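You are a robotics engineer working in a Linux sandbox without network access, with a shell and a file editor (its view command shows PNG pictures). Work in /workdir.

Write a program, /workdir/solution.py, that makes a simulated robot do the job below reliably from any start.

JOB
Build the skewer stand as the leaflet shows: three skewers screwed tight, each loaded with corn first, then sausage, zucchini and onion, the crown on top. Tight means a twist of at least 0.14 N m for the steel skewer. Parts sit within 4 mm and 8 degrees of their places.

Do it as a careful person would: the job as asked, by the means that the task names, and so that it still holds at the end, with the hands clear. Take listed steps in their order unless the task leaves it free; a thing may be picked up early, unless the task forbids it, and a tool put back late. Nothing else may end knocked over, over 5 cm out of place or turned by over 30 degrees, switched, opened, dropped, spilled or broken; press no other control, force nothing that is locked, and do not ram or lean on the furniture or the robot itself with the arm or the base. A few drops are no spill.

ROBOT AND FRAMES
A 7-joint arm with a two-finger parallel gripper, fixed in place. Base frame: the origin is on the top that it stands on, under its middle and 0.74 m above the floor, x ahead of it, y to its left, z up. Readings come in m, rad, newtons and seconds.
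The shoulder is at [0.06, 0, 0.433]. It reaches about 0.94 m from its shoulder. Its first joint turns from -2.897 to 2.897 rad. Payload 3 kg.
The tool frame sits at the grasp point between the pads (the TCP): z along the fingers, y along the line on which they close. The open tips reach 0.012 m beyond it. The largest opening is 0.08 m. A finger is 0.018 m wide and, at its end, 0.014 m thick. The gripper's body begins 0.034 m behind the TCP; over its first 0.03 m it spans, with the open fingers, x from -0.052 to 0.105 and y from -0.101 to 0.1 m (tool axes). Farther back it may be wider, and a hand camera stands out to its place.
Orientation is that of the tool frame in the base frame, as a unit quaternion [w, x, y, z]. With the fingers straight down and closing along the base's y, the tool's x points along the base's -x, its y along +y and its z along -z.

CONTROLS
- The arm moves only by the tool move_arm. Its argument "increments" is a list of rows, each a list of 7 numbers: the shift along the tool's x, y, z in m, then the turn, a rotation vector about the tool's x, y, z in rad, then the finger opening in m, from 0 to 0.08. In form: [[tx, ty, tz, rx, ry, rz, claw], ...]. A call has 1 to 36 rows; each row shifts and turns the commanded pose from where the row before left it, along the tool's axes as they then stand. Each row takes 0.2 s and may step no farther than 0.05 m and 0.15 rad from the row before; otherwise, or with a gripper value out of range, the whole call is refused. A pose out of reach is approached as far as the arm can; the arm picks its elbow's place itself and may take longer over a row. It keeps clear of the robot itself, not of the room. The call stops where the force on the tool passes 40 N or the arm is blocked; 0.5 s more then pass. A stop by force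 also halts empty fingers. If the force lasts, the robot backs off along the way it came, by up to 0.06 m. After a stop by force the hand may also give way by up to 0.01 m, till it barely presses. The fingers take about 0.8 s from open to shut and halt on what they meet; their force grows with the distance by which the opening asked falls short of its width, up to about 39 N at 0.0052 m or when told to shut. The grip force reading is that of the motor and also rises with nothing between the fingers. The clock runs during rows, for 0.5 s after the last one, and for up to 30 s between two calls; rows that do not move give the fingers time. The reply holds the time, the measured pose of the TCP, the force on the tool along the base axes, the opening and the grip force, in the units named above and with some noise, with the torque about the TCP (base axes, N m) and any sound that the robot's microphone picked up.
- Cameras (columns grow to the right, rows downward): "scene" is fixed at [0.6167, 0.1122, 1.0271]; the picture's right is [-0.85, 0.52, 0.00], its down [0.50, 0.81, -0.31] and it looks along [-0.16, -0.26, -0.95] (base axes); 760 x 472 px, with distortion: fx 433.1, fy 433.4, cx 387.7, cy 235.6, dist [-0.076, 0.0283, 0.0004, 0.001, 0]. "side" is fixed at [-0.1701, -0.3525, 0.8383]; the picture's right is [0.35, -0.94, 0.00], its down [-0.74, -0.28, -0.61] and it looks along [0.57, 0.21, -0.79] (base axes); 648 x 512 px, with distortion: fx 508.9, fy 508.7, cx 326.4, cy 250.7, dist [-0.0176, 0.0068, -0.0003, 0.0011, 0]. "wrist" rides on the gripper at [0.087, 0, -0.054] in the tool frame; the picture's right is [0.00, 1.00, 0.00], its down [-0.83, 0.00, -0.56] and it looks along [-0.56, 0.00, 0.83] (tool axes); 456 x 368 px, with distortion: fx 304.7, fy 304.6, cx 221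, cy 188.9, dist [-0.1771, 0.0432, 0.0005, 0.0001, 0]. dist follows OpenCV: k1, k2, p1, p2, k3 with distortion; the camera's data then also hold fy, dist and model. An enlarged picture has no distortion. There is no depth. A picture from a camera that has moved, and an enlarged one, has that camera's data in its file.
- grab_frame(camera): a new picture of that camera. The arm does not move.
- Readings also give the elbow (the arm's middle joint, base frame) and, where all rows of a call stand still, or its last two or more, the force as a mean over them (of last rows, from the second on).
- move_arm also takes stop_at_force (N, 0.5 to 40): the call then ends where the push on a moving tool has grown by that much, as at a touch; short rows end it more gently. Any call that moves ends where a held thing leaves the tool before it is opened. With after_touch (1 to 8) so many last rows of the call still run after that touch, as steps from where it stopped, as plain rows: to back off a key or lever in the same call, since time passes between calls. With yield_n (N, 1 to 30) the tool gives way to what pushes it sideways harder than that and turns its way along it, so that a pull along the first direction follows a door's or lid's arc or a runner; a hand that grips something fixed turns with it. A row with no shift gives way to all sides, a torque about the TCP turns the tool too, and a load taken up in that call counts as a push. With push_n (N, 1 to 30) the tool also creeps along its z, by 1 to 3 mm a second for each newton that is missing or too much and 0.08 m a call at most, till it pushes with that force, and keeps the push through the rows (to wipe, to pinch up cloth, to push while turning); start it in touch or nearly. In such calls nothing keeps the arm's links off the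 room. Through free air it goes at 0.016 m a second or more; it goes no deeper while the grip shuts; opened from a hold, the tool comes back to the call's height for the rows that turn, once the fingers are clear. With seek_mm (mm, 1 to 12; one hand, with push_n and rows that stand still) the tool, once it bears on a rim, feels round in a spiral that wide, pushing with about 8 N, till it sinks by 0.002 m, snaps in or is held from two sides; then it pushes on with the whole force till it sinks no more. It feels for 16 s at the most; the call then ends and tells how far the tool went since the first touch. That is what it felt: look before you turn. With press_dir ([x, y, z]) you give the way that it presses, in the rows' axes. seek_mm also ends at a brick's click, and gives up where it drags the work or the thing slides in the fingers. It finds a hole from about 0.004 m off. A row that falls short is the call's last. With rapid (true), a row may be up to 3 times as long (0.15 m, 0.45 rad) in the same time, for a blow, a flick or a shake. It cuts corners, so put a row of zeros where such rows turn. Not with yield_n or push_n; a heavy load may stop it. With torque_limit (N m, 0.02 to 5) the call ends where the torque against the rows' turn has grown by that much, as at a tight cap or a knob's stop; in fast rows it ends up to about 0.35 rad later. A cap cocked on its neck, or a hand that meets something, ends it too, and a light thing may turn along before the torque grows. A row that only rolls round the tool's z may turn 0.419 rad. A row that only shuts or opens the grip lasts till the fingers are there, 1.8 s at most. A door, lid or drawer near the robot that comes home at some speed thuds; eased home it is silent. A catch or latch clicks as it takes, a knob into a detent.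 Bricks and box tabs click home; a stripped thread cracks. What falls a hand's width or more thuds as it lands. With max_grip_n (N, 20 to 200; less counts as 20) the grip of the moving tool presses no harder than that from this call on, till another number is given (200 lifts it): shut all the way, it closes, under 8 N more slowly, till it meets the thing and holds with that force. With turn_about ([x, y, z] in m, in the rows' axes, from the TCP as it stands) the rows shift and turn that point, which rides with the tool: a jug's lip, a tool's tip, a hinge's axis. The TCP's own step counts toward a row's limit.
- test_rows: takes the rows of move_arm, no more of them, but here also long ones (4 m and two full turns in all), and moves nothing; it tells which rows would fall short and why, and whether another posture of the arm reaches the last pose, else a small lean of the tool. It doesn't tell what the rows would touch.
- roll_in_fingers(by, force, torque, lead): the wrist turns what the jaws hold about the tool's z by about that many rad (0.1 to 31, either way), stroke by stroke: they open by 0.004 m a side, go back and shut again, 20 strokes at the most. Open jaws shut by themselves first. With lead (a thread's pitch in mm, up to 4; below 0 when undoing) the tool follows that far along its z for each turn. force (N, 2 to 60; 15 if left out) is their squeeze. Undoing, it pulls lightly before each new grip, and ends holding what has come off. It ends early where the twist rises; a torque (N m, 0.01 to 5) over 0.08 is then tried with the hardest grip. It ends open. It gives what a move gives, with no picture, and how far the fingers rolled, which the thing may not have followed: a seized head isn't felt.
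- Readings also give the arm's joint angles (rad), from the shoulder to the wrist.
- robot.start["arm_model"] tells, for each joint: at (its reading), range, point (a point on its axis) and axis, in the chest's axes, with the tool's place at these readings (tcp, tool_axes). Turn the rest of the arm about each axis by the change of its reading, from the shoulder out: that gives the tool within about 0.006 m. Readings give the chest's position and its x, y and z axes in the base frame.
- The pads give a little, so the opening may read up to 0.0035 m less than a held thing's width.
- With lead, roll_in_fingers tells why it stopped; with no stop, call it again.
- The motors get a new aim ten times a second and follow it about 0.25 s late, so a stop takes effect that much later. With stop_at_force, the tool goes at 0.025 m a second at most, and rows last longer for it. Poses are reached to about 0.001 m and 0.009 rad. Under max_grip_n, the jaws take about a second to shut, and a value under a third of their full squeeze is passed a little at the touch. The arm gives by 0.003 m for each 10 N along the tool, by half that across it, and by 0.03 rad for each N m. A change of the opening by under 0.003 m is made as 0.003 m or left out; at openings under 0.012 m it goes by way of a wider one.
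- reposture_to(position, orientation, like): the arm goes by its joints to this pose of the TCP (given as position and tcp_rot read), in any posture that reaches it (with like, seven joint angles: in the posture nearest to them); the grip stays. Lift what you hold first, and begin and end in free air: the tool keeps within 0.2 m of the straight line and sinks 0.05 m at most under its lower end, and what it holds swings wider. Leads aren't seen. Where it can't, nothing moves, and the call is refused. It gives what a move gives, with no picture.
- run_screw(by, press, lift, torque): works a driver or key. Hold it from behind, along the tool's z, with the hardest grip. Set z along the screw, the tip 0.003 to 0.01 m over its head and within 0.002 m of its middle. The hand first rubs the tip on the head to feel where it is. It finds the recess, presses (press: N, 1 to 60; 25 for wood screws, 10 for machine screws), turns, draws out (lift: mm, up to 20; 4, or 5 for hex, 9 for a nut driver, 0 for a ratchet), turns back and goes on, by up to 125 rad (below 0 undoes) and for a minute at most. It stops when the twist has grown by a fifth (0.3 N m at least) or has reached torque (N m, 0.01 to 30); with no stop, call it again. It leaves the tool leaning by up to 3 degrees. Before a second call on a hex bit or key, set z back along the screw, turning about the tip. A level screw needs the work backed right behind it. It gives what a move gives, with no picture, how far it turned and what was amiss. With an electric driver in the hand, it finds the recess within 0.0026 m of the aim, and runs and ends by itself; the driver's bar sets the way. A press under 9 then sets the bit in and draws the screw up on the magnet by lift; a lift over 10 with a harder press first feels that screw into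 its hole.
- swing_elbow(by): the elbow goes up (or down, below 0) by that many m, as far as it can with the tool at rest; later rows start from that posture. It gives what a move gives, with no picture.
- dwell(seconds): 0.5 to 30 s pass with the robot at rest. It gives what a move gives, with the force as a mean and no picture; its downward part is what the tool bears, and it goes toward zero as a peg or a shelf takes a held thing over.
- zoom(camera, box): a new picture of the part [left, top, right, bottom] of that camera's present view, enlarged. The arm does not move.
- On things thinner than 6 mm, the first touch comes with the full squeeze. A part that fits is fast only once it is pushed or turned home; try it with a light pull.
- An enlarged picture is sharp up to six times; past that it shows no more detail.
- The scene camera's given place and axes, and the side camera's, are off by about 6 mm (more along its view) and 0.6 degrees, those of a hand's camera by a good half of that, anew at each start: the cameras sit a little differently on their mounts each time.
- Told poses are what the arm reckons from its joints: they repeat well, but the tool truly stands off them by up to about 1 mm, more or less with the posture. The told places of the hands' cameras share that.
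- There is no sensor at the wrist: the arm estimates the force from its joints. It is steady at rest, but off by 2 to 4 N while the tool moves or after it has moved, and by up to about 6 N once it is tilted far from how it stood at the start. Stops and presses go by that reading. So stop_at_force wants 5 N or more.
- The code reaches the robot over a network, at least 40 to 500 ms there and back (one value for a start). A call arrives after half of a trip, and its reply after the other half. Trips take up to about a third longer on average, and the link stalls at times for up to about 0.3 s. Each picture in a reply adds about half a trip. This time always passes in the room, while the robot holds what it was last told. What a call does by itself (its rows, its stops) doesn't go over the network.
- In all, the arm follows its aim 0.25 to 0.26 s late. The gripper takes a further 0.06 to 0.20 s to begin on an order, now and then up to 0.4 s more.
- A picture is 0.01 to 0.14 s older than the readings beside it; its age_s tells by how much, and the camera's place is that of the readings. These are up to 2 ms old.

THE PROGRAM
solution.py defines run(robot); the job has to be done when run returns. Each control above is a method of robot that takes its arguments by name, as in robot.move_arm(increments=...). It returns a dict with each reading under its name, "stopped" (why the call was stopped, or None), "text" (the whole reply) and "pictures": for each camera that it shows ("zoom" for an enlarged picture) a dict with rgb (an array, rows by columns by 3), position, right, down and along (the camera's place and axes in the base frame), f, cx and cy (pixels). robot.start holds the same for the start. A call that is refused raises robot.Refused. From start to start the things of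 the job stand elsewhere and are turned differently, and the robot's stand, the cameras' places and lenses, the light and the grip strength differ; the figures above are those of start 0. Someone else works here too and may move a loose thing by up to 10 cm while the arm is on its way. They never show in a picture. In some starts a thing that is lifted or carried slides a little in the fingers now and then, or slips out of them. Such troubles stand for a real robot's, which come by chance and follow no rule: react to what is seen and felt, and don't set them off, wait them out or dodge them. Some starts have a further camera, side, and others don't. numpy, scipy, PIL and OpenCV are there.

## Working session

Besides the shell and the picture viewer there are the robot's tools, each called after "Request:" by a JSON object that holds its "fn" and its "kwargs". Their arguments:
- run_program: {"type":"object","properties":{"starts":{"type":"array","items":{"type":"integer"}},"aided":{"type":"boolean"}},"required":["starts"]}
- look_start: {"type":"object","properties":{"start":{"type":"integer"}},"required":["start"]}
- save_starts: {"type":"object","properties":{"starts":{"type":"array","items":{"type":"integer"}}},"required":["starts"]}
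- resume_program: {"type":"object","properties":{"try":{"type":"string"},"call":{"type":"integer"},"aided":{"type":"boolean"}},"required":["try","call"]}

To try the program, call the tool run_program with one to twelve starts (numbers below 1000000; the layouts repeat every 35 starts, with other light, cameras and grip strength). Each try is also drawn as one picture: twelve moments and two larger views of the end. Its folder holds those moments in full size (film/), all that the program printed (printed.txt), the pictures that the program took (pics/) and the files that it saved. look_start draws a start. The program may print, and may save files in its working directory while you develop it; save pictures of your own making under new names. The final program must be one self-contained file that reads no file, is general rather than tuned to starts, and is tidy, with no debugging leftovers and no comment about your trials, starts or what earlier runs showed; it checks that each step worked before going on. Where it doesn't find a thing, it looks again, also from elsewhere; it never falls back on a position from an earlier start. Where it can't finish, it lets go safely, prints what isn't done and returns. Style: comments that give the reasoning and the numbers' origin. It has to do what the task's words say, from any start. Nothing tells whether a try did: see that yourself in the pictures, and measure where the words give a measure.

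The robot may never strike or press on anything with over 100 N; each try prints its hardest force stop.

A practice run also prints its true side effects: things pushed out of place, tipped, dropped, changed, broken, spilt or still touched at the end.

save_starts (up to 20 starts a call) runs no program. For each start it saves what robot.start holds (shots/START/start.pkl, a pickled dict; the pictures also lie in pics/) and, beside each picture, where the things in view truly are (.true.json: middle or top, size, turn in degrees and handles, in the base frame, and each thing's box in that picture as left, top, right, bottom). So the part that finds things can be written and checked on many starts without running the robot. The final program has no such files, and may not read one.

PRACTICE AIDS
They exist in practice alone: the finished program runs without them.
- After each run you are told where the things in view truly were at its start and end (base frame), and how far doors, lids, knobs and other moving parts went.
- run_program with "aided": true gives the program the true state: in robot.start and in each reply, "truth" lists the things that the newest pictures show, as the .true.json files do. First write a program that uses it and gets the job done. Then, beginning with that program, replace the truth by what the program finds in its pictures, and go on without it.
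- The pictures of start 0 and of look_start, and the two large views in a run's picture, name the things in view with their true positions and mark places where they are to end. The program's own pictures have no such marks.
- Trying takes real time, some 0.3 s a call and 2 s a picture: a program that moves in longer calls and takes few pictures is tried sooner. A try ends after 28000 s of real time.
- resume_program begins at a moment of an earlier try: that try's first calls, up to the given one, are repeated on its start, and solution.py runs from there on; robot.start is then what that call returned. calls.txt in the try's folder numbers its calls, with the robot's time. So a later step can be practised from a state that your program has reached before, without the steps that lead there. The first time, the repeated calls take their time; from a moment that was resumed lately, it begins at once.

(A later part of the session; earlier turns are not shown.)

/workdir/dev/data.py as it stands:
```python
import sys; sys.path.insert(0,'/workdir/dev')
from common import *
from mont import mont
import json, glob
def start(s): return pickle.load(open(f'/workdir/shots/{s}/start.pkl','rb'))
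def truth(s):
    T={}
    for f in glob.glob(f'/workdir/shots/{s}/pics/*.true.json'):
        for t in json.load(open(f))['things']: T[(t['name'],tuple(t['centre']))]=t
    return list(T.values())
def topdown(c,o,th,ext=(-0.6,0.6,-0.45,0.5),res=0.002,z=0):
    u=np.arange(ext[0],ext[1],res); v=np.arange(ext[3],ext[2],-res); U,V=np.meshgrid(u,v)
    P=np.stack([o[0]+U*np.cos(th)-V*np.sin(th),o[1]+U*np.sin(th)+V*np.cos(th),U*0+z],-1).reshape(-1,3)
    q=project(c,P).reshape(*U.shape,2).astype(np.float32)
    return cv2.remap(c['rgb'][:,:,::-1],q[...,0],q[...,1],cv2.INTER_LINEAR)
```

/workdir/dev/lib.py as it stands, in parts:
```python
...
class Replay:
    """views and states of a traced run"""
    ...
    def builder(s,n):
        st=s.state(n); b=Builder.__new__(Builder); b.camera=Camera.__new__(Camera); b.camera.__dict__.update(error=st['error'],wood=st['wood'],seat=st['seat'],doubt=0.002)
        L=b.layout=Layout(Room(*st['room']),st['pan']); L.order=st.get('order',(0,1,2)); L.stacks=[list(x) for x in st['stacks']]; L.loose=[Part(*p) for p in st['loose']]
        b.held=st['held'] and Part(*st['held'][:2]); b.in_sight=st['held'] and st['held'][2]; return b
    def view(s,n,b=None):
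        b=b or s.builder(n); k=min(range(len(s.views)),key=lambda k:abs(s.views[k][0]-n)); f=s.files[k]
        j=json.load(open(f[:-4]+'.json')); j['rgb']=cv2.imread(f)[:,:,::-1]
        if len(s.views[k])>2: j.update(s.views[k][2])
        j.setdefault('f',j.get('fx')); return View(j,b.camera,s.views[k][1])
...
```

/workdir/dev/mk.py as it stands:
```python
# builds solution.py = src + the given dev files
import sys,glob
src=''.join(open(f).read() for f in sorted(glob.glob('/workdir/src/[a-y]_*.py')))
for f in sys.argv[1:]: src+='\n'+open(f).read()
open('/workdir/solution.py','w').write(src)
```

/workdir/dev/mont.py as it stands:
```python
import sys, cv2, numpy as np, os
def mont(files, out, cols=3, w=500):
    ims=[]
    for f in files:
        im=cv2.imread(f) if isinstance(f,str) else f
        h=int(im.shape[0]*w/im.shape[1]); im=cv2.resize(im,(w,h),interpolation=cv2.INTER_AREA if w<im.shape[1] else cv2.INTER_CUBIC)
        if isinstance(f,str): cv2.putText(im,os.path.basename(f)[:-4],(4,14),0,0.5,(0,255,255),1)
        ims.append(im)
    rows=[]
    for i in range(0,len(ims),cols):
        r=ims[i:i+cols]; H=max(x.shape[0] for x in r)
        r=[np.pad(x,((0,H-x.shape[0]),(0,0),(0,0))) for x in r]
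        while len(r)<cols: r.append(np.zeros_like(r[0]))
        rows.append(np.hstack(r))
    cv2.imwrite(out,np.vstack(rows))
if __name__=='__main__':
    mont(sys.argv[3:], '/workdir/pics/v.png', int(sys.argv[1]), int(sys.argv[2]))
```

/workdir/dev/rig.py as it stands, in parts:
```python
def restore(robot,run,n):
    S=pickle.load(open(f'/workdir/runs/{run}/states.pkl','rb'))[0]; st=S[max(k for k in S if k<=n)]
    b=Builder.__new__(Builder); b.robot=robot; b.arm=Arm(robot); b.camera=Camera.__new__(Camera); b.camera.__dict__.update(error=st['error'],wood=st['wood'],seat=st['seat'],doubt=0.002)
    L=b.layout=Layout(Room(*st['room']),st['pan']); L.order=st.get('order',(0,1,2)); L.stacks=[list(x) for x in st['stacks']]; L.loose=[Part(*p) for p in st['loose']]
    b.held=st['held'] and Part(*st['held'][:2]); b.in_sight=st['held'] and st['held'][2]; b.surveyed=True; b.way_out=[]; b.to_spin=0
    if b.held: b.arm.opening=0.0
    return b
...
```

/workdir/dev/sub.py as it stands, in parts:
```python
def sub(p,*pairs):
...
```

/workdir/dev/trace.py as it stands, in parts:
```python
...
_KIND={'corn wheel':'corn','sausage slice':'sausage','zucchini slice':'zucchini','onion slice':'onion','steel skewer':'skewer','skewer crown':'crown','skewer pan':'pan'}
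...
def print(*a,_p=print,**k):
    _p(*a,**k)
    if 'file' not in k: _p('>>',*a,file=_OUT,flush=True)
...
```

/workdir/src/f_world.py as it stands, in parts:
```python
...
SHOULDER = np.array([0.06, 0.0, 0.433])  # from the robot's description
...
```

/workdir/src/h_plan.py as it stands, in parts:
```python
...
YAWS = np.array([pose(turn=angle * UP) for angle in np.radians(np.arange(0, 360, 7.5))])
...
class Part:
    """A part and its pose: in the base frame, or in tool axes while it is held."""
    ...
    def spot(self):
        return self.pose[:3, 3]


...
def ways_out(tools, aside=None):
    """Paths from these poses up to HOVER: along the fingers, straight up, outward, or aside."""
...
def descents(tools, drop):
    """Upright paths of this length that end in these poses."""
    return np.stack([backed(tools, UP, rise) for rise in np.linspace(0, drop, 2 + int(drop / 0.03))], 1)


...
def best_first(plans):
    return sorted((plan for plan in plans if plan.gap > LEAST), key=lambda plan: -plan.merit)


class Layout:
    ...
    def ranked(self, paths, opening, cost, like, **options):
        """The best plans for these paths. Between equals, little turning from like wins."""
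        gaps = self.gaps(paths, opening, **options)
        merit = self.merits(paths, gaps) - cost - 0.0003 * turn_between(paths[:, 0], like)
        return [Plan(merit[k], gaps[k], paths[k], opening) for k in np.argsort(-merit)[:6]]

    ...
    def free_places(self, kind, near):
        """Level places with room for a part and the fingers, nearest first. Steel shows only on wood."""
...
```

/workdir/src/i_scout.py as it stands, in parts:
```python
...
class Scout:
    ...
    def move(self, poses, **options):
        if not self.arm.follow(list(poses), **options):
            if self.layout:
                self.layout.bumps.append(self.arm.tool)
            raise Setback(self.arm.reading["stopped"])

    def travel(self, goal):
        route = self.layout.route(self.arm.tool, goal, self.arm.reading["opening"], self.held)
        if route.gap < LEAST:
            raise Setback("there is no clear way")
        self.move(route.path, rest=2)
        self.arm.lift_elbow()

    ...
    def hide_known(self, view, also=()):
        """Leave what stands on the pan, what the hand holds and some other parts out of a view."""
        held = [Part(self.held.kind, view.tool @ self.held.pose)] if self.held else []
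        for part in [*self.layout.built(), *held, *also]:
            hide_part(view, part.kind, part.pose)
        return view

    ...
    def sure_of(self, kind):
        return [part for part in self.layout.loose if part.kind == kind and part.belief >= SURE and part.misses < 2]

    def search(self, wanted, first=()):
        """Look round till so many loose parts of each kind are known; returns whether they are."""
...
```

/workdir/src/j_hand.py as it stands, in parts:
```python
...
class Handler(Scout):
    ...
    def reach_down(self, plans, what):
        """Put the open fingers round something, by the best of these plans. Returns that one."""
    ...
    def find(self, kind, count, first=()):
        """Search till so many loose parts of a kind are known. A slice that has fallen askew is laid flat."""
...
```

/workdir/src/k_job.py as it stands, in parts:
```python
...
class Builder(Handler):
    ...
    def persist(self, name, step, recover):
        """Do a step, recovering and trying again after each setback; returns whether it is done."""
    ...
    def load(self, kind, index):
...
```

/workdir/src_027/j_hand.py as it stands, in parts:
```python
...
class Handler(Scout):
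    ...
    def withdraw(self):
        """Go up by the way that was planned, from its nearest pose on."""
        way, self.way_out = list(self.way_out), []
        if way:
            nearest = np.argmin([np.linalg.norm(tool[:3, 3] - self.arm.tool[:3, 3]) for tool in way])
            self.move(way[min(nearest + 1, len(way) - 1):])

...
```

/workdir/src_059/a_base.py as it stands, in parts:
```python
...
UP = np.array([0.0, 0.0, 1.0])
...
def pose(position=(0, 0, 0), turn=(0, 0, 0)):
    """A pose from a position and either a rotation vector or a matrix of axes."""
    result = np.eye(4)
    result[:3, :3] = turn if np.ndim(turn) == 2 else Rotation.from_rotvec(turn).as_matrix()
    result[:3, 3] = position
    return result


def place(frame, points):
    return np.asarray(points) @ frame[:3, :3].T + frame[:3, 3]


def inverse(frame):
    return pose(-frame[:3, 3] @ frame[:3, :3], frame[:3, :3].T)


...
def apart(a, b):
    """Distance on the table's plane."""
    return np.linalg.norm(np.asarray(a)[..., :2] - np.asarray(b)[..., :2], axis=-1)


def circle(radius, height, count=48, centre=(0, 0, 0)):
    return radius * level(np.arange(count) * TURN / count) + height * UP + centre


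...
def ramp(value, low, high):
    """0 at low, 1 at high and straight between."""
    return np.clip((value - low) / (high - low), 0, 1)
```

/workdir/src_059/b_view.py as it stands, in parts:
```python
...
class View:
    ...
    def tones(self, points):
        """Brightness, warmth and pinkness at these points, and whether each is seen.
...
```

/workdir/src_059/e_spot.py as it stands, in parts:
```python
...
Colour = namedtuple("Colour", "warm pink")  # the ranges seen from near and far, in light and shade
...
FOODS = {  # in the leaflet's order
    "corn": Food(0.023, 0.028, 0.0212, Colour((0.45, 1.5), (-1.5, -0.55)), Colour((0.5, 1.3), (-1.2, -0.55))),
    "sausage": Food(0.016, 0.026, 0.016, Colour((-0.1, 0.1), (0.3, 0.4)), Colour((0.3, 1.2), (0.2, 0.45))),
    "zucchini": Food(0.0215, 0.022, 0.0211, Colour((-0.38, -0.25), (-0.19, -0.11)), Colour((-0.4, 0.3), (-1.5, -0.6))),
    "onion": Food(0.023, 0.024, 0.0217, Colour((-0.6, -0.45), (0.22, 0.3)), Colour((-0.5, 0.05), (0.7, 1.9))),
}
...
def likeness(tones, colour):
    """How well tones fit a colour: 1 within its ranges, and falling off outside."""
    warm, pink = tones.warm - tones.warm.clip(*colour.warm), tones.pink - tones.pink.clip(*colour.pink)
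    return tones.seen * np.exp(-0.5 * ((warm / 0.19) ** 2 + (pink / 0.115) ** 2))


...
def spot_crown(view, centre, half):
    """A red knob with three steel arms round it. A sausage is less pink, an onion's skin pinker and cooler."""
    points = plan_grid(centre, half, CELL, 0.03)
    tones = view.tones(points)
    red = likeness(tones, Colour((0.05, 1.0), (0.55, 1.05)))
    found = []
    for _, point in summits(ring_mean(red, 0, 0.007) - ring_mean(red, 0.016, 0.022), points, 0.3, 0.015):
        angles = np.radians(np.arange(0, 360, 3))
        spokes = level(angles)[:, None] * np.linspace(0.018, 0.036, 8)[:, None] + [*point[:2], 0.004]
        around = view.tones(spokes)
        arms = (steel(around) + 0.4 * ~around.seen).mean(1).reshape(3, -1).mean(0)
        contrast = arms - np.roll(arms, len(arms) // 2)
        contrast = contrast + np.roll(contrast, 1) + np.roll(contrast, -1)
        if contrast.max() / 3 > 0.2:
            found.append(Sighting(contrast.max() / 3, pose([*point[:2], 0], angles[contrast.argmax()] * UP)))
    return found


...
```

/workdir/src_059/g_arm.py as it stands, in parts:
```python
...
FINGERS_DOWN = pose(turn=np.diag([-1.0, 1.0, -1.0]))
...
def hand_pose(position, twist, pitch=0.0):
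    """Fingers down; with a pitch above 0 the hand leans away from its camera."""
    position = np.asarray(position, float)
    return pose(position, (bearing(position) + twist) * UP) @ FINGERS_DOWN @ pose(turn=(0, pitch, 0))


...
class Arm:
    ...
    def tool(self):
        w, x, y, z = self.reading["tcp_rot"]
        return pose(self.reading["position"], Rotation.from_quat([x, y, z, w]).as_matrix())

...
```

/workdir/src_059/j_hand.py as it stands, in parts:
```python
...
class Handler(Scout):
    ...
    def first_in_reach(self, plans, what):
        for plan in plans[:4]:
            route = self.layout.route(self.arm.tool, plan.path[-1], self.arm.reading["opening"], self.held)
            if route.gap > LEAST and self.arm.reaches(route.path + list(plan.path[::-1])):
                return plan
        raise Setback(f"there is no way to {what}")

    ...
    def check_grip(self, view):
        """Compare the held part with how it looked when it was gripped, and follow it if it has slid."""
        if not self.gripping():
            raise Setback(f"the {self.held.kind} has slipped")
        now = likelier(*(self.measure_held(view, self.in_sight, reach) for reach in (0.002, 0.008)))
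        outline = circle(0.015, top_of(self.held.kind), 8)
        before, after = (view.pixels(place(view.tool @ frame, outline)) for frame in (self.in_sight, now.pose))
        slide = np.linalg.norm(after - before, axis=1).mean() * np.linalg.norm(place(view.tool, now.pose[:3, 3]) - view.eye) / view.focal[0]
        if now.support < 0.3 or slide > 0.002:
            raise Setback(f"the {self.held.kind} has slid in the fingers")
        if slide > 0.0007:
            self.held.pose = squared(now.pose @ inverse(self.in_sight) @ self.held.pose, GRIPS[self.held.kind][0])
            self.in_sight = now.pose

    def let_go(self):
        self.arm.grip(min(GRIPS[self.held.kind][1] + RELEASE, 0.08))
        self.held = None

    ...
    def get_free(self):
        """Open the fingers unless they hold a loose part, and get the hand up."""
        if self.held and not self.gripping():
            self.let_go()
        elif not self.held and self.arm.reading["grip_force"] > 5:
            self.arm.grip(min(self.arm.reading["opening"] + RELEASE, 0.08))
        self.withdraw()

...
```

```bash
cd /workdir; python3 - <<'EOF'
import glob,re,numpy as np,collections
S=collections.defaultdict(list)
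for f in sorted(glob.glob('runs/0[45]*/trace.txt')):
    kind=None; first=False
    for l in open(f):
        m=re.search(r'locate 2 (\w+) True',l)
        if m: kind=m.group(1); first=True
        m=re.search(r'held o .* s(\d\.\d+)',l)
        if m and first: S[kind].append((float(m.group(1)),f.split('/')[1],l.strip()[-60:])); first=False
for k,v in S.items():
    v.sort(); print(k,len(v),np.percentile([x[0] for x in v],[0,1,5,25,50]))
    for x in v[:5]: print('    ',x)
EOF
```

```text
skewer 149 [0.5    0.6632 0.79   0.88   0.94  ]
     (0.5, '058_start51', '[ 0.2 -0.3  0. ] 0.0 deg s0.50 true-est [0.7 1.3 0.1] tilt 0')
     (0.62, '058_start51', '-0.   0.1] 0.0 deg s0.62 true-est [-52.9 -48.5 -19. ] tilt 0')
     (0.71, '043_start15', '-0.   0.1] 0.0 deg s0.71 true-est [-54.4 -48.7 -19.1] tilt 0')
     (0.73, '059_start64', '4 0.2 0.1] 0.0 deg s0.73 true-est [-73.7  -7.5 -20.9] tilt 0')
     (0.77, '046_start50', '3 0.  0.1] 0.0 deg s0.77 true-est [ 16.7 -69.1 -19. ] tilt 0')
corn 129 [0.63  0.714 0.788 0.85  0.9  ]
     (0.63, '046_start35', '[ 0.  -0.2 -0.1] 0.2 deg s0.63 true-est [1.  0.6 0. ] tilt 0')
     (0.7, '059_start93', '.1 -0.  -0.1] 0.1 deg s0.70 true-est [-0.2 -0.3 -0.1] tilt 0')
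     (0.75, '058_start59', '.4 -0.1 -0. ] 0.5 deg s0.75 true-est [-0.5  0.4  0.4] tilt 0')
     (0.75, '059_start64', '.3  0.1 -0.1] 0.2 deg s0.75 true-est [ 0.1  0.5 -0.1] tilt 0')
     (0.76, '043_start15', '[0.2 0.1 0. ] 0.3 deg s0.76 true-est [ 0.7  0.  -0.1] tilt 0')
sausage 129 [0.1    0.6556 0.68   0.8    0.86  ]
     (0.1, '059_start97', '.4 -0.   0.7] 0.5 deg s0.10 true-est [ 0.4 -0.4 -6.9] tilt 3')
     (0.65, '059_start63', '[-0.1 -0.1  0.2] 0.1 deg s0.65 true-est [0.5 0.6 0.3] tilt 1')
     (0.67, '046_start46', '.1 -0.   0.1] 0.0 deg s0.67 true-est [-1.  -0.2 -0.4] tilt 0')
     (0.67, '058_start51', '.1  0.   0.1] 0.5 deg s0.67 true-est [ 0.1 -0.5  0.4] tilt 0')
     (0.68, '043_start15', '.1  0.   0.1] 0.2 deg s0.68 true-est [ 0.3 -0.  -0.2] tilt 0')
zucchini 126 [0.15   0.6925 0.7725 0.83   0.87  ]
     (0.15, '043_start30', '[1.1 0.  1.5] 0.7 deg s0.15 true-est [ 0.1 -0.7 -9.1] tilt 0')
     (0.69, '046_start45', '.1  0.  -0.1] 0.1 deg s0.69 true-est [-0.6  0.8 -0.3] tilt 1')
     (0.7, '046_start46', '.1 -0.1  0. ] 0.1 deg s0.70 true-est [-0.4 -0.3  0.4] tilt 0')
     (0.73, '058_start59', '.1 -0.   0.1] 0.3 deg s0.73 true-est [-0.4 -0.  -0.7] tilt 0')
     (0.75, '046_start36', '.1 -0.2 -0.1] 0.3 deg s0.75 true-est [-0.5  0.1 -0.2] tilt 0')
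onion 123 [0.15   0.6044 0.681  0.8    0.84  ]
     (0.15, '059_start97', '-0.2 -0.4] 0.3 deg s0.15 true-est [ -2.5   1.3 -16.9] tilt 8')
     (0.6, '058_start59', '[0.7 0.1 1.5] 1.1 deg s0.60 true-est [-1.   0.7 -3.2] tilt 0')
     (0.62, '058_start51', '[-0.1 -0.   0.1] 0.2 deg s0.62 true-est [0.4 0.3 0.1] tilt 0')
     (0.63, '046_start50', '[0.1 0.1 0.1] 1.0 deg s0.63 true-est [ 0.  -1.1  0.6] tilt 0')
     (0.66, '058_start53', '.1  0.1  0.3] 0.5 deg s0.66 true-est [ 0.2 -0.3 -0. ] tilt 0')
crown 40 [0.34  0.379 0.478 0.71  0.795]
     (0.34, '046_start36', '-0.   0.4] 0.4 deg s0.34 true-est [ -8.6 -16.4  -4.1] tilt 0')
     (0.44, '059_start71', ' 0.   0.2] 0.7 deg s0.44 true-est [ -8.2 -16.8   0.1] tilt 0')
     (0.48, '046_start36', '1 0.1 0. ] 0.8 deg s0.48 true-est [ -8.6 -16.1  -0.2] tilt 0')
     (0.6, '058_start59', ' 0.1 -0. ] 0.3 deg s0.60 true-est [ -9.6 -15.1  -0.2] tilt 0')
     (0.65, '043_start31', ' 0.2 -0. ] 0.3 deg s0.65 true-est [ -9.5 -16.    0.5] tilt 0')
```

```bash
cd /workdir; cat > /tmp/p.py <<'EOF'
import sys; sys.path.insert(0,'dev')
from sub import sub
sub('src/j_hand.py',
"        if now.support < 0.3 or slide > 0.002:\n","        if now.support < (0.48 if self.held.kind in FOODS else 0.3) or slide > 0.002:  # steel shows few edges\n")
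EOF
python3 /tmp/p.py; grep -n "LOAD corn 0" runs/059_start6[3478]/trace.txt; cat > dev/e40.py <<'EOF'
def _run(robot):
    import json
    run_, n, twist = json.load(open('/workdir/dev/e40.json'))
    b = restore(robot, run_, n); L = b.layout
    for k, kind in enumerate(FOODS):
        def topple():
            part = min(b.sure_of(kind), key=lambda p: abs(apart(p.spot, SHOULDER) - 0.45))
            grip = pose((0, 0, 0.02)) @ FINGERS_DOWN @ pose(turn=(0, -0.45, 0))
            plan = b.reach_down(best_first(L.ranked(ways_out(part.pose @ YAWS @ grip), 0.07, 0, b.arm.tool, without=part)), 'x')
            b.arm.grip(0.0, max_grip_n=20); L.loose.remove(part); b.held = Part(kind, inverse(grip)); b.withdraw()
            for spot_ in L.free_places(kind, b.arm.tool[:3, 3])[:20]:
                tools = pose(spot_ + 0.034 * UP) @ YAWS @ FINGERS_DOWN @ pose(turn=(0, 0.95, 0))
                plans = [p for p in best_first(L.ranked(descents(tools, 0.18), 0.07, 0, hand_pose(spot_, twist + k))) if p.gap > 0.006]
                if plans: break
            p = b.first_in_reach(plans, 'tip'); b.travel(p.path[-1]); b.way_out = p.path; b.move(p.path[::-1], stop_at_force=8)
            b.let_go(); b.arm.grip(0.08); b.withdraw(); return spot_
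        try: where = topple()
        except Setback as e: print('no topple', e); b.get_free(); continue
        T = lambda: [(t['centre'], t['tilt']) for t in robot.grab_frame(camera='scene')['truth'] if _KIND.get(t['name']) == kind]
        print(kind, where, T())
        b.persist('find', lambda: b.find(kind, 3, [where]), b.recover)
        print(kind, T())
        b.persist('load', lambda: b.load(kind, 0), b.recover)
EOF
python3 dev/mk.py dev/trace.py dev/rig.py dev/e40.py
```

```text
runs/059_start63/trace.txt:66:273/539 LOAD corn 0
runs/059_start64/trace.txt:54:261/568 LOAD corn 0
runs/059_start64/trace.txt:58:275/589 LOAD corn 0
runs/059_start67/trace.txt:66:304/657 LOAD corn 0
runs/059_start68/trace.txt:57:279/653 LOAD corn 0
```

```bash
cd /workdir; echo '["059_start63", 273, 0.0]' > dev/e40.json; sed -n 271,275p runs/059_start63/calls.txt; grep -c . runs/059_start63/calls.txt; tail -1 runs/059_start63/trace.txt
```

```text
271 538.4 s move_arm
272 538.5 s grab_frame
273 539.3 s move_arm
274 541.3 s test_rows
275 544.0 s move_arm
568
568/983 END real 1151 cpu 68
```

Request:
{"fn": "resume_program", "kwargs": {"try": "059_start63", "call": 273, "aided": true}}

```text
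start 63: the program ran to its end; ended at 751 s after 72 calls; force stops 0; side effects: sk corn2 is still touched; picture: runs/062_start63/film.png
truly, at the start (base frame, m): skewer pan middle [0.229, -0.313, 0.013], turned -177.0 degrees; corn wheel middle [0.316, -0.144, 0.014], turned -94.0 degrees; sausage slice middle [0.384, -0.263, 0.022], turned -128.0 degrees; zucchini slice middle [0.628, -0.301, 0.011], turned -11.0 degrees; onion slice middle [0.506, -0.548, 0.012], turned -43.0 degrees; corn wheel middle [0.461, -0.345, 0.023], turned 78.0 degrees; sausage slice middle [0.388, -0.34, 0.022], turned 15.0 degrees; zucchini slice middle [0.547, -0.316, 0.02], turned 128.0 degrees; onion slice middle [0.617, -0.482, 0.012], turned -168.0 degrees; corn wheel middle [0.437, -0.14, 0.014], turned -12.0 degrees; sausage slice middle [0.545, -0.226, 0.022], turned 70.0 degrees; zucchini slice middle [0.25, -0.456, 0.011], turned -85.0 degrees; onion slice middle [0.512, -0.416, 0.021], turned -153.0 degrees; skewer crown middle [0.032, -0.231, 0.017], turned -158.0 degrees; steel skewer middle [0.094, -0.446, 0.078], turned -162.0 degrees; steel skewer middle [0.05, -0.394, 0.078], turned 154.0 degrees
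truly, at the end (base frame, m): skewer pan middle [0.227, -0.311, 0.013], turned -178.0 degrees; corn wheel middle [0.316, -0.144, 0.014], turned -94.0 degrees; sausage slice middle [0.384, -0.263, 0.022], turned -128.0 degrees; zucchini slice middle [0.628, -0.301, 0.011], turned -11.0 degrees; onion slice middle [0.506, -0.548, 0.012], turned -43.0 degrees; corn wheel middle [0.461, -0.345, 0.023], turned 78.0 degrees; sausage slice middle [0.388, -0.34, 0.022], turned 15.0 degrees; zucchini slice middle [0.547, -0.316, 0.02], turned 128.0 degrees; onion slice middle [0.617, -0.482, 0.012], turned -168.0 degrees; corn wheel middle [0.45, -0.06, 0.024], turned -120.0 degrees; sausage slice middle [0.545, -0.226, 0.022], turned 70.0 degrees; zucchini slice middle [0.25, -0.456, 0.011], turned -85.0 degrees; onion slice middle [0.512, -0.416, 0.021], turned -153.0 degrees; skewer crown middle [0.032, -0.231, 0.017], turned -158.0 degrees; steel skewer middle [0.19, -0.303, 0.092], turned 21.0 degrees; steel skewer middle [0.229, -0.365, 0.092], turned -47.0 degrees
corn [ 0.48 -0.09  0.  ] [([0.316, -0.144, 0.014], 0), ([0.461, -0.345, 0.023], 0), ([0.48, -0.088, 0.022], 90)]
Traceback (most recent call last):
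  File "solution.py", line 2127, in run
    try: _run(spy)
         ~~~~^^^^^
  File "solution.py", line 2218, in _run
    b.persist('find', lambda: b.find(kind, 3, [where]), b.recover)
    ~~~~~~~~~^^^^^^^^^^^^^^^^^^^^^^^^^^^^^^^^^^^^^^^^^^^^^^^^^^^^^
  File "solution.py", line 1908, in persist
    step()
    ~~~~^^
  File "solution.py", line 2218, in <lambda>
    b.persist('find', lambda: b.find(kind, 3, [where]), b.recover)
                              ~~~~~~^^^^^^^^^^^^^^^^^^
  File "solution.py", line 1831, in find
    self.set_down()
    ~~~~~~~~~~~~~^^
  File "solution.py", line 2084, in g
    o=f(self,*a,**k)
  File "solution.py", line 1811, in set_down
    self.arm.sink(0.028, gently=0.028)
    ~~~~~~~~~~~~~^^^^^^^^^^^^^^^^^^^^^
  File "solution.py", line 2085, in g
    if after: after(self,o,*a,**k)
              ~~~~~^^^^^^^^^^^^^^^
  File "solution.py", line 2110, in <lambda>
    _wrap(Arm,'sink',lambda a,o,*x,**k:k and _say(a.robot,'  sink off',(a._off*1e3).round(1),'->',((place(a.tool,a._aim[0])-a._aim[1])[:2]*1e3).round(1),'z %.4f'%place(a.tool,a._aim[0])[2]))
                                                                        ^^^^^^
AttributeError: 'Arm' object has no attribute '_off'
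```

```bash
cd /workdir; grep -v elbow runs/062_start63/trace.txt | cut -c1-200
```

```text
>> corn [ 0.48 -0.09  0.  ] [([0.316, -0.144, 0.014], 0), ([0.461, -0.345, 0.023], 0), ([0.48, -0.088, 0.022], 90)]
63/723   fallen corn (array([ 0.487, -0.1  ,  0.019]), 'tilt 85', 'true-est [-0.5 -0.1  1.9] tilt 90')
66/738   pick up gap 30 lean 0.30 later 0.70
68/742 SET_DOWN
72/751   ! stopped in row 17: touch z 0.0261 F [-2.4, -0.2, 1.0]
>> Traceback (most recent call last):
  File "solution.py", line 2127, in run
    try: _run(spy)
         ~~~~^^^^^
  File "solution.py", line 2218, in _run
    b.persist('find', lambda: b.find(kind, 3, [where]), b.recover)
    ~~~~~~~~~^^^^^^^^^^^^^^^^^^^^^^^^^^^^^^^^^^^^^^^^^^^^^^^^^^^^^
  File "solution.py", line 1908, in persist
    step()
    ~~~~^^
  File "solution.py", line 2218, in <lambda>
    b.persist('find', lambda: b.find(kind, 3, [where]), b.recover)
                              ~~~~~~^^^^^^^^^^^^^^^^^^
  File "solution.py", line 1831, in find
    self.set_down()
    ~~~~~~~~~~~~~^^
  File "solution.py", line 2084, in g
    o=f(self,*a,**k)
  File "solution.py", line 1811, in set_down
    self.arm.sink(0.028, gently=0.028)
    ~~~~~~~~~~~~~^^^^^^^^^^^^^^^^^^^^^
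  File "solution.py", line 2085, in g
    if after: after(self,o,*a,**k)
              ~~~~~^^^^^^^^^^^^^^^
  File "solution.py", line 2110, in <lambda>
    _wrap(Arm,'sink',lambda a,o,*x,**k:k and _say(a.robot,'  sink off',(a._off*1e3).round(1),'->',((place(a.tool,a._aim[0])-a._aim[1])[:2]*1e3).round(1),'z %.4f'%place(a.tool,a._aim[0])[2]))
                                                                        ^^^^^^
AttributeError: 'Arm' object has no attribute '_off'

72/751 END real 115 cpu 8
```

```bash
cd /workdir; sed -i "s/lambda a,o,\*x,\*\*k:k and _say(a.robot,'  sink off'/lambda a,o,*x,**k:k and hasattr(a,'_off') and _say(a.robot,'  sink off'/" dev/trace.py; python3 dev/mk.py dev/trace.py dev/rig.py dev/e40.py
```

```text
(no output)
```

Request:
{"fn": "resume_program", "kwargs": {"try": "059_start63", "call": 273, "aided": true}}

```text
start 63: the program ran to its end; ended at 1343 s after 333 calls; force stops 0; side effects: none; picture: runs/063_start63/film.png
truly, at the start (base frame, m): skewer pan middle [0.229, -0.313, 0.013], turned -177.0 degrees; corn wheel middle [0.316, -0.144, 0.014], turned -94.0 degrees; sausage slice middle [0.384, -0.263, 0.022], turned -128.0 degrees; zucchini slice middle [0.628, -0.301, 0.011], turned -11.0 degrees; onion slice middle [0.506, -0.548, 0.012], turned -43.0 degrees; corn wheel middle [0.461, -0.345, 0.023], turned 78.0 degrees; sausage slice middle [0.388, -0.34, 0.022], turned 15.0 degrees; zucchini slice middle [0.547, -0.316, 0.02], turned 128.0 degrees; onion slice middle [0.617, -0.482, 0.012], turned -168.0 degrees; corn wheel middle [0.437, -0.14, 0.014], turned -12.0 degrees; sausage slice middle [0.545, -0.226, 0.022], turned 70.0 degrees; zucchini slice middle [0.25, -0.456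, 0.011], turned -85.0 degrees; onion slice middle [0.512, -0.416, 0.021], turned -153.0 degrees; skewer crown middle [0.032, -0.231, 0.017], turned -158.0 degrees; steel skewer middle [0.094, -0.446, 0.078], turned -162.0 degrees; steel skewer middle [0.05, -0.394, 0.078], turned 154.0 degrees
truly, at the end (base frame, m): skewer pan middle [0.227, -0.311, 0.013], turned -178.0 degrees; corn wheel middle [0.19, -0.302, 0.046], turned -48.0 degrees; sausage slice middle [0.19, -0.303, 0.073], turned -136.0 degrees; zucchini slice middle [0.628, -0.301, 0.011], turned -11.0 degrees; onion slice middle [0.506, -0.548, 0.012], turned -43.0 degrees; corn wheel middle [0.461, -0.345, 0.023], turned 78.0 degrees; sausage slice middle [0.543, -0.094, 0.013], turned 108.0 degrees; zucchini slice middle [0.547, -0.316, 0.02], turned 128.0 degrees; onion slice middle [0.617, -0.482, 0.012], turned -168.0 degrees; corn wheel middle [0.455, -0.04, 0.014], turned -117.0 degrees; sausage slice middle [0.545, -0.226, 0.022], turned 70.0 degrees; zucchini slice middle [0.25, -0.456, 0.011], turned -85.0 degrees; onion slice middle [0.19, -0.302, 0.098], turned 126.0 degrees; skewer crown middle [0.032, -0.231, 0.017], turned -158.0 degrees; steel skewer middle [0.19, -0.303, 0.092], turned 21.0 degrees; steel skewer middle [0.229, -0.365, 0.092], turned -47.0 degrees
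corn [ 0.48 -0.09  0.  ] [([0.316, -0.144, 0.014], 0), ([0.461, -0.345, 0.023], 0), ([0.479, -0.089, 0.022], 90)]
corn [([0.316, -0.144, 0.014], 0), ([0.461, -0.345, 0.023], 0), ([0.455, -0.04, 0.014], 180)]
sausage [ 0.54 -0.12  0.  ] [([0.384, -0.263, 0.022], 0), ([0.544, -0.123, 0.016], 90), ([0.545, -0.226, 0.022], 0)]
sausage [([0.384, -0.263, 0.022], 0), ([0.543, -0.094, 0.013], 0), ([0.545, -0.226, 0.022], 0)]
no topple there is no way to grip x
onion [-0.03 -0.36  0.  ] [([0.506, -0.548, 0.012], 0), ([0.617, -0.482, 0.012], 0)]
onion [([0.506, -0.548, 0.012], 0), ([0.617, -0.482, 0.012], 0), ([-0.09, -0.362, 0.012], 180)]
The onion went on, but could not be seen in its place.
```

```bash
cd /workdir; grep -v elbow runs/063_start63/trace.txt | cut -c1-200
```

```text
>> corn [ 0.48 -0.09  0.  ] [([0.316, -0.144, 0.014], 0), ([0.461, -0.345, 0.023], 0), ([0.479, -0.089, 0.022], 90)]
63/724   fallen corn (array([ 0.484, -0.099,  0.018]), 'tilt 77', 'true-est [ 1.2 -2.6  0.6] tilt 90')
66/740   pick up gap 30 lean 0.30 later 0.70
68/744 SET_DOWN
73/753   ! stopped in row 16: touch z 0.0282 F [-3.8, -0.9, 1.0]
>> corn [([0.316, -0.144, 0.014], 0), ([0.461, -0.345, 0.023], 0), ([0.455, -0.04, 0.014], 180)]
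76/756 LOAD corn 0
81/764   locate 2 corn True [ 0.316 -0.144  0.   ] tilt 0 true-est [-0.  -0.4  0. ] tilt 0
81/764   plan gap 30 lean 0.30 r 0.29 twist -46 q3 -0.14
88/772   held o 0.0459 ref-est [0.5 0.1 0.2] now-ref [ 0.4  0.  -0.2] 0.3 deg s0.92 true-est [0.2 0.9 0.2] tilt 0
93/781   sink off [-0.4 -0.2] -> [-0.3 -0.2] z 0.1272
94/782   !  heard: thud z 0.145 F [-1.7, 1.1, 1.0]
97/785   in_place True looks 1 true-est [-0.   0.2  0. ] tilt 0
>> sausage [ 0.54 -0.12  0.  ] [([0.384, -0.263, 0.022], 0), ([0.544, -0.123, 0.016], 90), ([0.545, -0.226, 0.022], 0)]
163/950   fallen sausage (array([ 0.543, -0.135,  0.011]), 'tilt 89', 'true-est [ 0.8 -1.1  4.5] tilt 90')
166/965   pick up gap 22 lean 0.65 later 0.45
168/969 SET_DOWN
173/981   ! stopped in row 21: touch z 0.0212 F [-2.9, -2.2, 0.2]
173/981   sink off [-0.4 -0.2] -> [343.3 221.1] z 0.0078
>> sausage [([0.384, -0.263, 0.022], 0), ([0.543, -0.094, 0.013], 0), ([0.545, -0.226, 0.022], 0)]
176/984 LOAD sausage 0
181/998   locate 2 sausage True [ 0.384 -0.263  0.009] tilt 0 true-est [ 0.5 -0.2  0. ] tilt 0
181/998   plan gap 30 lean 0.30 r 0.42 twist 17 q3 -0.22
188/1006   held o 0.0292 ref-est [-0.1  0.1  0.1] now-ref [0.1 0.1 0. ] 0.2 deg s0.74 true-est [0.  0.3 0.5] tilt 0
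190/1013   sink off [-0.   0.2] -> [0.5 0.3] z 0.1280
194/1016   in_place True looks 1 true-est [-0.1 -0.8  0. ] tilt 0
>> no topple there is no way to grip x
>> onion [-0.03 -0.36  0.  ] [([0.506, -0.548, 0.012], 0), ([0.617, -0.482, 0.012], 0)]
250/1170   fallen onion (array([-0.023, -0.364,  0.021]), 'tilt 88', 'true-est [1.2 0.  1.1] tilt 90')
254/1188   pick up gap 30 lean 0.45 later 0.70
256/1191 SET_DOWN
261/1202   ! stopped in row 17: touch z 0.0266 F [-4.2, -3.1, -0.4]
261/1202   sink off [-0.   0.2] -> [-285.1  -52.8] z 0.0101
>> onion [([0.506, -0.548, 0.012], 0), ([0.617, -0.482, 0.012], 0), ([-0.09, -0.362, 0.012], 180)]
264/1204 LOAD onion 0
269/1216   locate 2 onion True [-0.09  -0.362  0.   ] tilt 0 true-est [ 0.4 -0.2  0. ] tilt 180
269/1216   plan gap 30 lean 0.30 r 0.39 twist 15 q3 -0.29
276/1225   held o 0.0444 ref-est [0.2 0.2 0.2] now-ref [ 0.1 -0.1  0. ] 0.1 deg s0.90 true-est [0.3 0.3 1. ] tilt 180
281/1234   sink off [-0.4  0.6] -> [-0.   0.2] z 0.1274
301/1260   in_place False looks 5 true-est [  0.1   0.3 -22. ] tilt 180
>> The onion went on, but could not be seen in its place.
333/1343 END real 517 cpu 48
```

```bash
cd /workdir/dev; cat t91.py
```

```text
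from lib import *
rows=[]
for d in sorted(glob.glob('/workdir/runs/05[89]_*'))[int(sys.argv[1])::2]:
    name=d.split('/')[-1]; s=int(name.split('start')[1]); R=Replay(name); TL=true_layout(s%35); crown=[p for p in TL.loose if p.kind=='crown'][0]
    b=R.builder(10**6); b.layout.stacks=[[],[],[]]
    for n,*_ in R.views[:-12:3]:
        v=R.view(n,b)
        for one in spot(v,'crown',*v.footprint()):
            top=place(one.pose,0.03*UP)
            if not (b.layout.room.on_table(top,0.01) and b.layout.room.in_line(v.eye,top) and apart(top,b.layout.pan[:3,3])>PAN_RADIUS): continue
            t=v.tones(np.vstack([circle(0.003,0,8,top),circle(0.006,0,12,top)]))
            rows.append((name,n,apart(top,crown.spot)<0.02,one.score,np.median(t.warm),np.median(t.pink),np.linalg.norm(v.eye-top),top))
pickle.dump(rows,open(f'/tmp/cr{sys.argv[1]}.pkl','wb'))
```

```bash
cd /workdir/dev; cat > t97.py <<'EOF'
from lib import *
rows=[]
for d in sorted(glob.glob('/workdir/runs/04[36]_*')+glob.glob('/workdir/runs/05[89]_*'))[int(sys.argv[1])::2]:
    name=d.split('/')[-1]
    try: R=Replay(name)
    except Exception: continue
    n0=[int(l.split('/')[0]) for l in open(d+'/trace.txt') if 'LOAD crown' in l]
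    if not n0: continue
    n=min(v[0] for v in R.views if v[0]>n0[0]); b=R.builder(n+4); cr=[p for p in b.layout.loose if p.kind=='crown']
    if not cr: continue
    crown=max(cr,key=lambda p:p.belief); v=b.hide_known(R.view(n,b)); top=place(crown.pose,0.03*UP)
    t=v.tones(np.vstack([circle(0.003,0,8,top),circle(0.006,0,12,top)]))
    S=[o.score for o in spot(v,'crown',top,0.06,least=0.0) if apart(o.pose[:3,3],top)<0.02]
    print(name,'d %.2f'%np.linalg.norm(v.eye-top),'warm %.2f pink %.2f'%(np.median(t.warm),np.median(t.pink)),np.round(S,2),'belief %.1f'%crown.belief)
EOF
(OMP_NUM_THREADS=1 python3 t97.py 0 > /tmp/a0 &  OMP_NUM_THREADS=1 python3 t97.py 1 > /tmp/a1; wait); sort -k5 -n /tmp/a0 /tmp/a1
```

```text
058_start62 d 0.27 warm -0.10 pink 0.50 [0.82] belief 1.0
046_start38 d 0.28 warm -0.08 pink 0.53 [0.95] belief 1.0
046_start43 d 0.29 warm -0.07 pink 0.60 [0.84] belief 1.0
043_start27 d 0.27 warm -0.05 pink 0.53 [0.93] belief 1.0
046_start45 d 0.27 warm -0.01 pink 0.56 [0.95] belief 1.0
059_start63 d 0.27 warm -0.00 pink 0.60 [1.] belief 1.0
046_start42 d 0.27 warm 0.02 pink 0.57 [0.88] belief 1.0
059_start93 d 0.27 warm 0.02 pink 0.64 [0.98] belief 1.0
043_start32 d 0.27 warm 0.03 pink 0.61 [0.97] belief 1.0
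059_start68 d 0.27 warm 0.03 pink 0.60 [0.92] belief 1.0
043_start30 d 0.29 warm 0.04 pink 0.63 [0.83] belief 1.0
046_start34 d 0.28 warm 0.04 pink 0.63 [0.96] belief 1.0
046_start46 d 0.27 warm 0.06 pink 0.61 [0.95] belief 1.0
043_start31 d 0.28 warm 0.07 pink 0.62 [0.97] belief 1.0
046_start50 d 0.26 warm 0.09 pink 0.67 [1.] belief 1.0
059_start97 d 0.27 warm 0.10 pink 0.65 [0.96] belief 1.0
058_start61 d 0.25 warm 0.12 pink 0.70 [0.99] belief 1.0
059_start94 d 0.31 warm 0.13 pink 0.75 [0.98] belief 1.0
043_start28 d 0.27 warm 0.14 pink 0.71 [1.] belief 1.0
046_start35 d 0.27 warm 0.14 pink 0.75 [1.] belief 1.0
058_start60 d 0.27 warm 0.16 pink 0.76 [1.] belief 1.0
058_start55 d 0.27 warm 0.17 pink 0.72 [1.] belief 1.0
058_start56 d 0.27 warm 0.17 pink 0.81 [1.] belief 1.0
058_start59 d 0.31 warm 0.17 pink 0.76 [0.98] belief 1.0
058_start57 d 0.27 warm 0.19 pink 0.81 [1.] belief 1.0
059_start67 d 0.27 warm 0.19 pink 0.82 [1.] belief 1.0
043_start15 d 0.29 warm 0.20 pink 0.77 [0.92] belief 1.0
058_start54 d 0.29 warm 0.22 pink 0.96 [0.88] belief 1.0
059_start64 d 0.27 warm 0.22 pink 0.79 [0.98] belief 1.0
046_start37 d 0.28 warm 0.23 pink 0.81 [0.91] belief 1.0
058_start52 d 0.28 warm 0.25 pink 0.84 [1.] belief 1.0
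058_start53 d 0.27 warm 0.30 pink 0.88 [1.] belief 1.0
043_start22 d 0.27 warm 0.37 pink 0.98 [1.] belief 1.0
059_start69 d 0.27 warm 0.38 pink 0.91 [0.98] belief 1.0
046_start33 d 0.27 warm 0.44 pink 0.99 [1.] belief 1.0
046_start39 d 0.28 warm 0.46 pink 0.96 [0.99] belief 1.0
058_start51 d 0.27 warm 0.46 pink 0.97 [0.74] belief 1.0
046_start36 d 0.27 warm 0.53 pink 1.02 [0.67] belief 1.0
059_start71 d 0.27 warm 0.53 pink 1.00 [0.67] belief 1.0
```

```bash
cd /workdir; cat > /tmp/p.py <<'EOF'
import sys; sys.path.insert(0,'dev')
from sub import sub
sub('src/e_spot.py',
"    red = likeness(tones, Colour((0.05, 1.0), (0.55, 1.05)))\n",
"    red = likeness(tones, Colour((-0.05, 1.0), (0.55, 1.1))) * ramp(tones.pink - tones.warm, 0.95, 0.7)\n")
EOF
python3 /tmp/p.py; cd dev; (OMP_NUM_THREADS=1 python3 t91.py 0 &  OMP_NUM_THREADS=1 python3 t91.py 1; wait); python3 - <<'EOF'
import pickle,numpy as np
R=pickle.load(open('/tmp/cr0.pkl','rb'))+pickle.load(open('/tmp/cr1.pkl','rb'))
print('true',sum(r[2] for r in R),'false',sum(not r[2] for r in R))
import collections
G=collections.defaultdict(float)
for r in R:
    if not r[2]: G[(r[0],tuple((r[7][:2]/0.04).round()))]+=1.5*(r[3]-0.3)*np.clip((1.1-r[6])/0.7,0,1)
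print(sorted(((round(v,2),k) for k,v in G.items()),reverse=True)[:8])
F=np.array([(r[4],r[5],r[3]) for r in R if not r[2] and r[3]>0.5]); print(len(F)); print(F[:40].round(2).tolist())
EOF
```

```text
true 253 false 146
[(np.float64(1.83), ('058_start53', (np.float64(11.0), np.float64(-6.0)))), (np.float64(1.47), ('058_start54', (np.float64(16.0), np.float64(2.0)))), (np.float64(1.04), ('058_start52', (np.float64(17.0), np.float64(2.0)))), (np.float64(0.84), ('058_start62', (np.float64(8.0), np.float64(-4.0)))), (np.float64(0.64), ('058_start57', (np.float64(14.0), np.float64(7.0)))), (np.float64(0.63), ('059_start65', (np.float64(12.0), np.float64(-8.0)))), (np.float64(0.61), ('059_start66', (np.float64(4.0), np.float64(-5.0)))), (np.float64(0.61), ('058_start59', (np.float64(3.0), np.float64(-4.0))))]
15
[[0.36, 0.38, 0.76], [0.27, 0.39, 0.72], [0.35, 0.39, 0.54], [0.4, 0.41, 0.57], [0.9, 0.75, 0.63], [0.02, 0.39, 0.54], [0.76, 0.85, 0.54], [0.44, 0.4, 0.62], [0.49, 0.41, 0.54], [0.87, 0.69, 0.56], [0.03, 0.41, 0.55], [0.05, 0.4, 0.53], [0.05, 0.39, 0.5], [0.04, 0.38, 0.5], [0.71, 0.4, 0.67]]
```

```bash
cd /workdir; cat > /tmp/p.py <<'EOF'
import sys; sys.path.insert(0,'dev')
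from sub import sub
sub('src/e_spot.py',
"    red = likeness(tones, Colour((-0.05, 1.0), (0.55, 1.1))) * ramp(tones.pink - tones.warm, 0.95, 0.7)\n",
"    red = tones.seen * ramp(tones.pink, 0.35, 0.52) * ramp(tones.pink - tones.warm, 0.9, 0.68)\n")
EOF
python3 /tmp/p.py; cd dev; (OMP_NUM_THREADS=1 python3 t91.py 0 &  OMP_NUM_THREADS=1 python3 t91.py 1; wait); cat > t91b.py <<'EOF'
import pickle,numpy as np
R=pickle.load(open('/tmp/cr0.pkl','rb'))+pickle.load(open('/tmp/cr1.pkl','rb'))
print('true',sum(r[2] for r in R),'false',sum(not r[2] for r in R))
import collections
G=collections.defaultdict(float)
for r in R:
    if not r[2]: G[(r[0],tuple((r[7][:2]/0.04).round().tolist()))]+=1.5*(r[3]-0.3)*np.clip((1.1-r[6])/0.7,0,1)
print(sorted(((round(float(v),2),k) for k,v in G.items()),reverse=True)[:8])
F=np.array([(r[4],r[5],r[3]) for r in R if not r[2] and r[3]>0.5]); print(len(F)); print(F[:40].round(2).tolist())
EOF
python3 t91b.py; (OMP_NUM_THREADS=1 python3 t97.py 0 > /tmp/a0 &  OMP_NUM_THREADS=1 python3 t97.py 1 > /tmp/a1; wait); sort -k5 -n /tmp/a0 /tmp/a1 | awk '{print $8}' | tr '\n' ' '
```

```text
true 423 false 92
[(1.02, ('058_start54', (16.0, 2.0))), (0.84, ('058_start62', (8.0, -4.0))), (0.64, ('058_start59', (3.0, -4.0))), (0.61, ('059_start66', (4.0, -5.0))), (0.53, ('059_start71', (0.0, -8.0))), (0.45, ('059_start67', (2.0, -6.0))), (0.45, ('059_start66', (4.0, -4.0))), (0.44, ('059_start65', (6.0, -3.0)))]
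9
[[0.4, 0.41, 0.57], [0.93, 0.79, 0.65], [0.02, 0.39, 0.54], [0.76, 0.85, 0.54], [0.49, 0.41, 0.54], [0.87, 0.69, 0.56], [0.03, 0.41, 0.55], [0.05, 0.4, 0.53], [0.05, 0.39, 0.5]]
[0.95] [0.92] [0.87] [0.93] [1.] [1.] [0.92] [1.] [1.] [1. [0.92 [1. [1. [0.97] [1. [1. [1. [0.98] [1. [0.98] [1. [1. [0.95] [0.97] [1. [1. [0.92 [0.65] [1. [0.91 [1. [1. [0.99 [1. [0.99] [0.99] [0.74] [0.67] [0.67] 
```

```bash
cd /workdir; python3 dev/mk.py dev/trace.py
```

```text
(no output)
```

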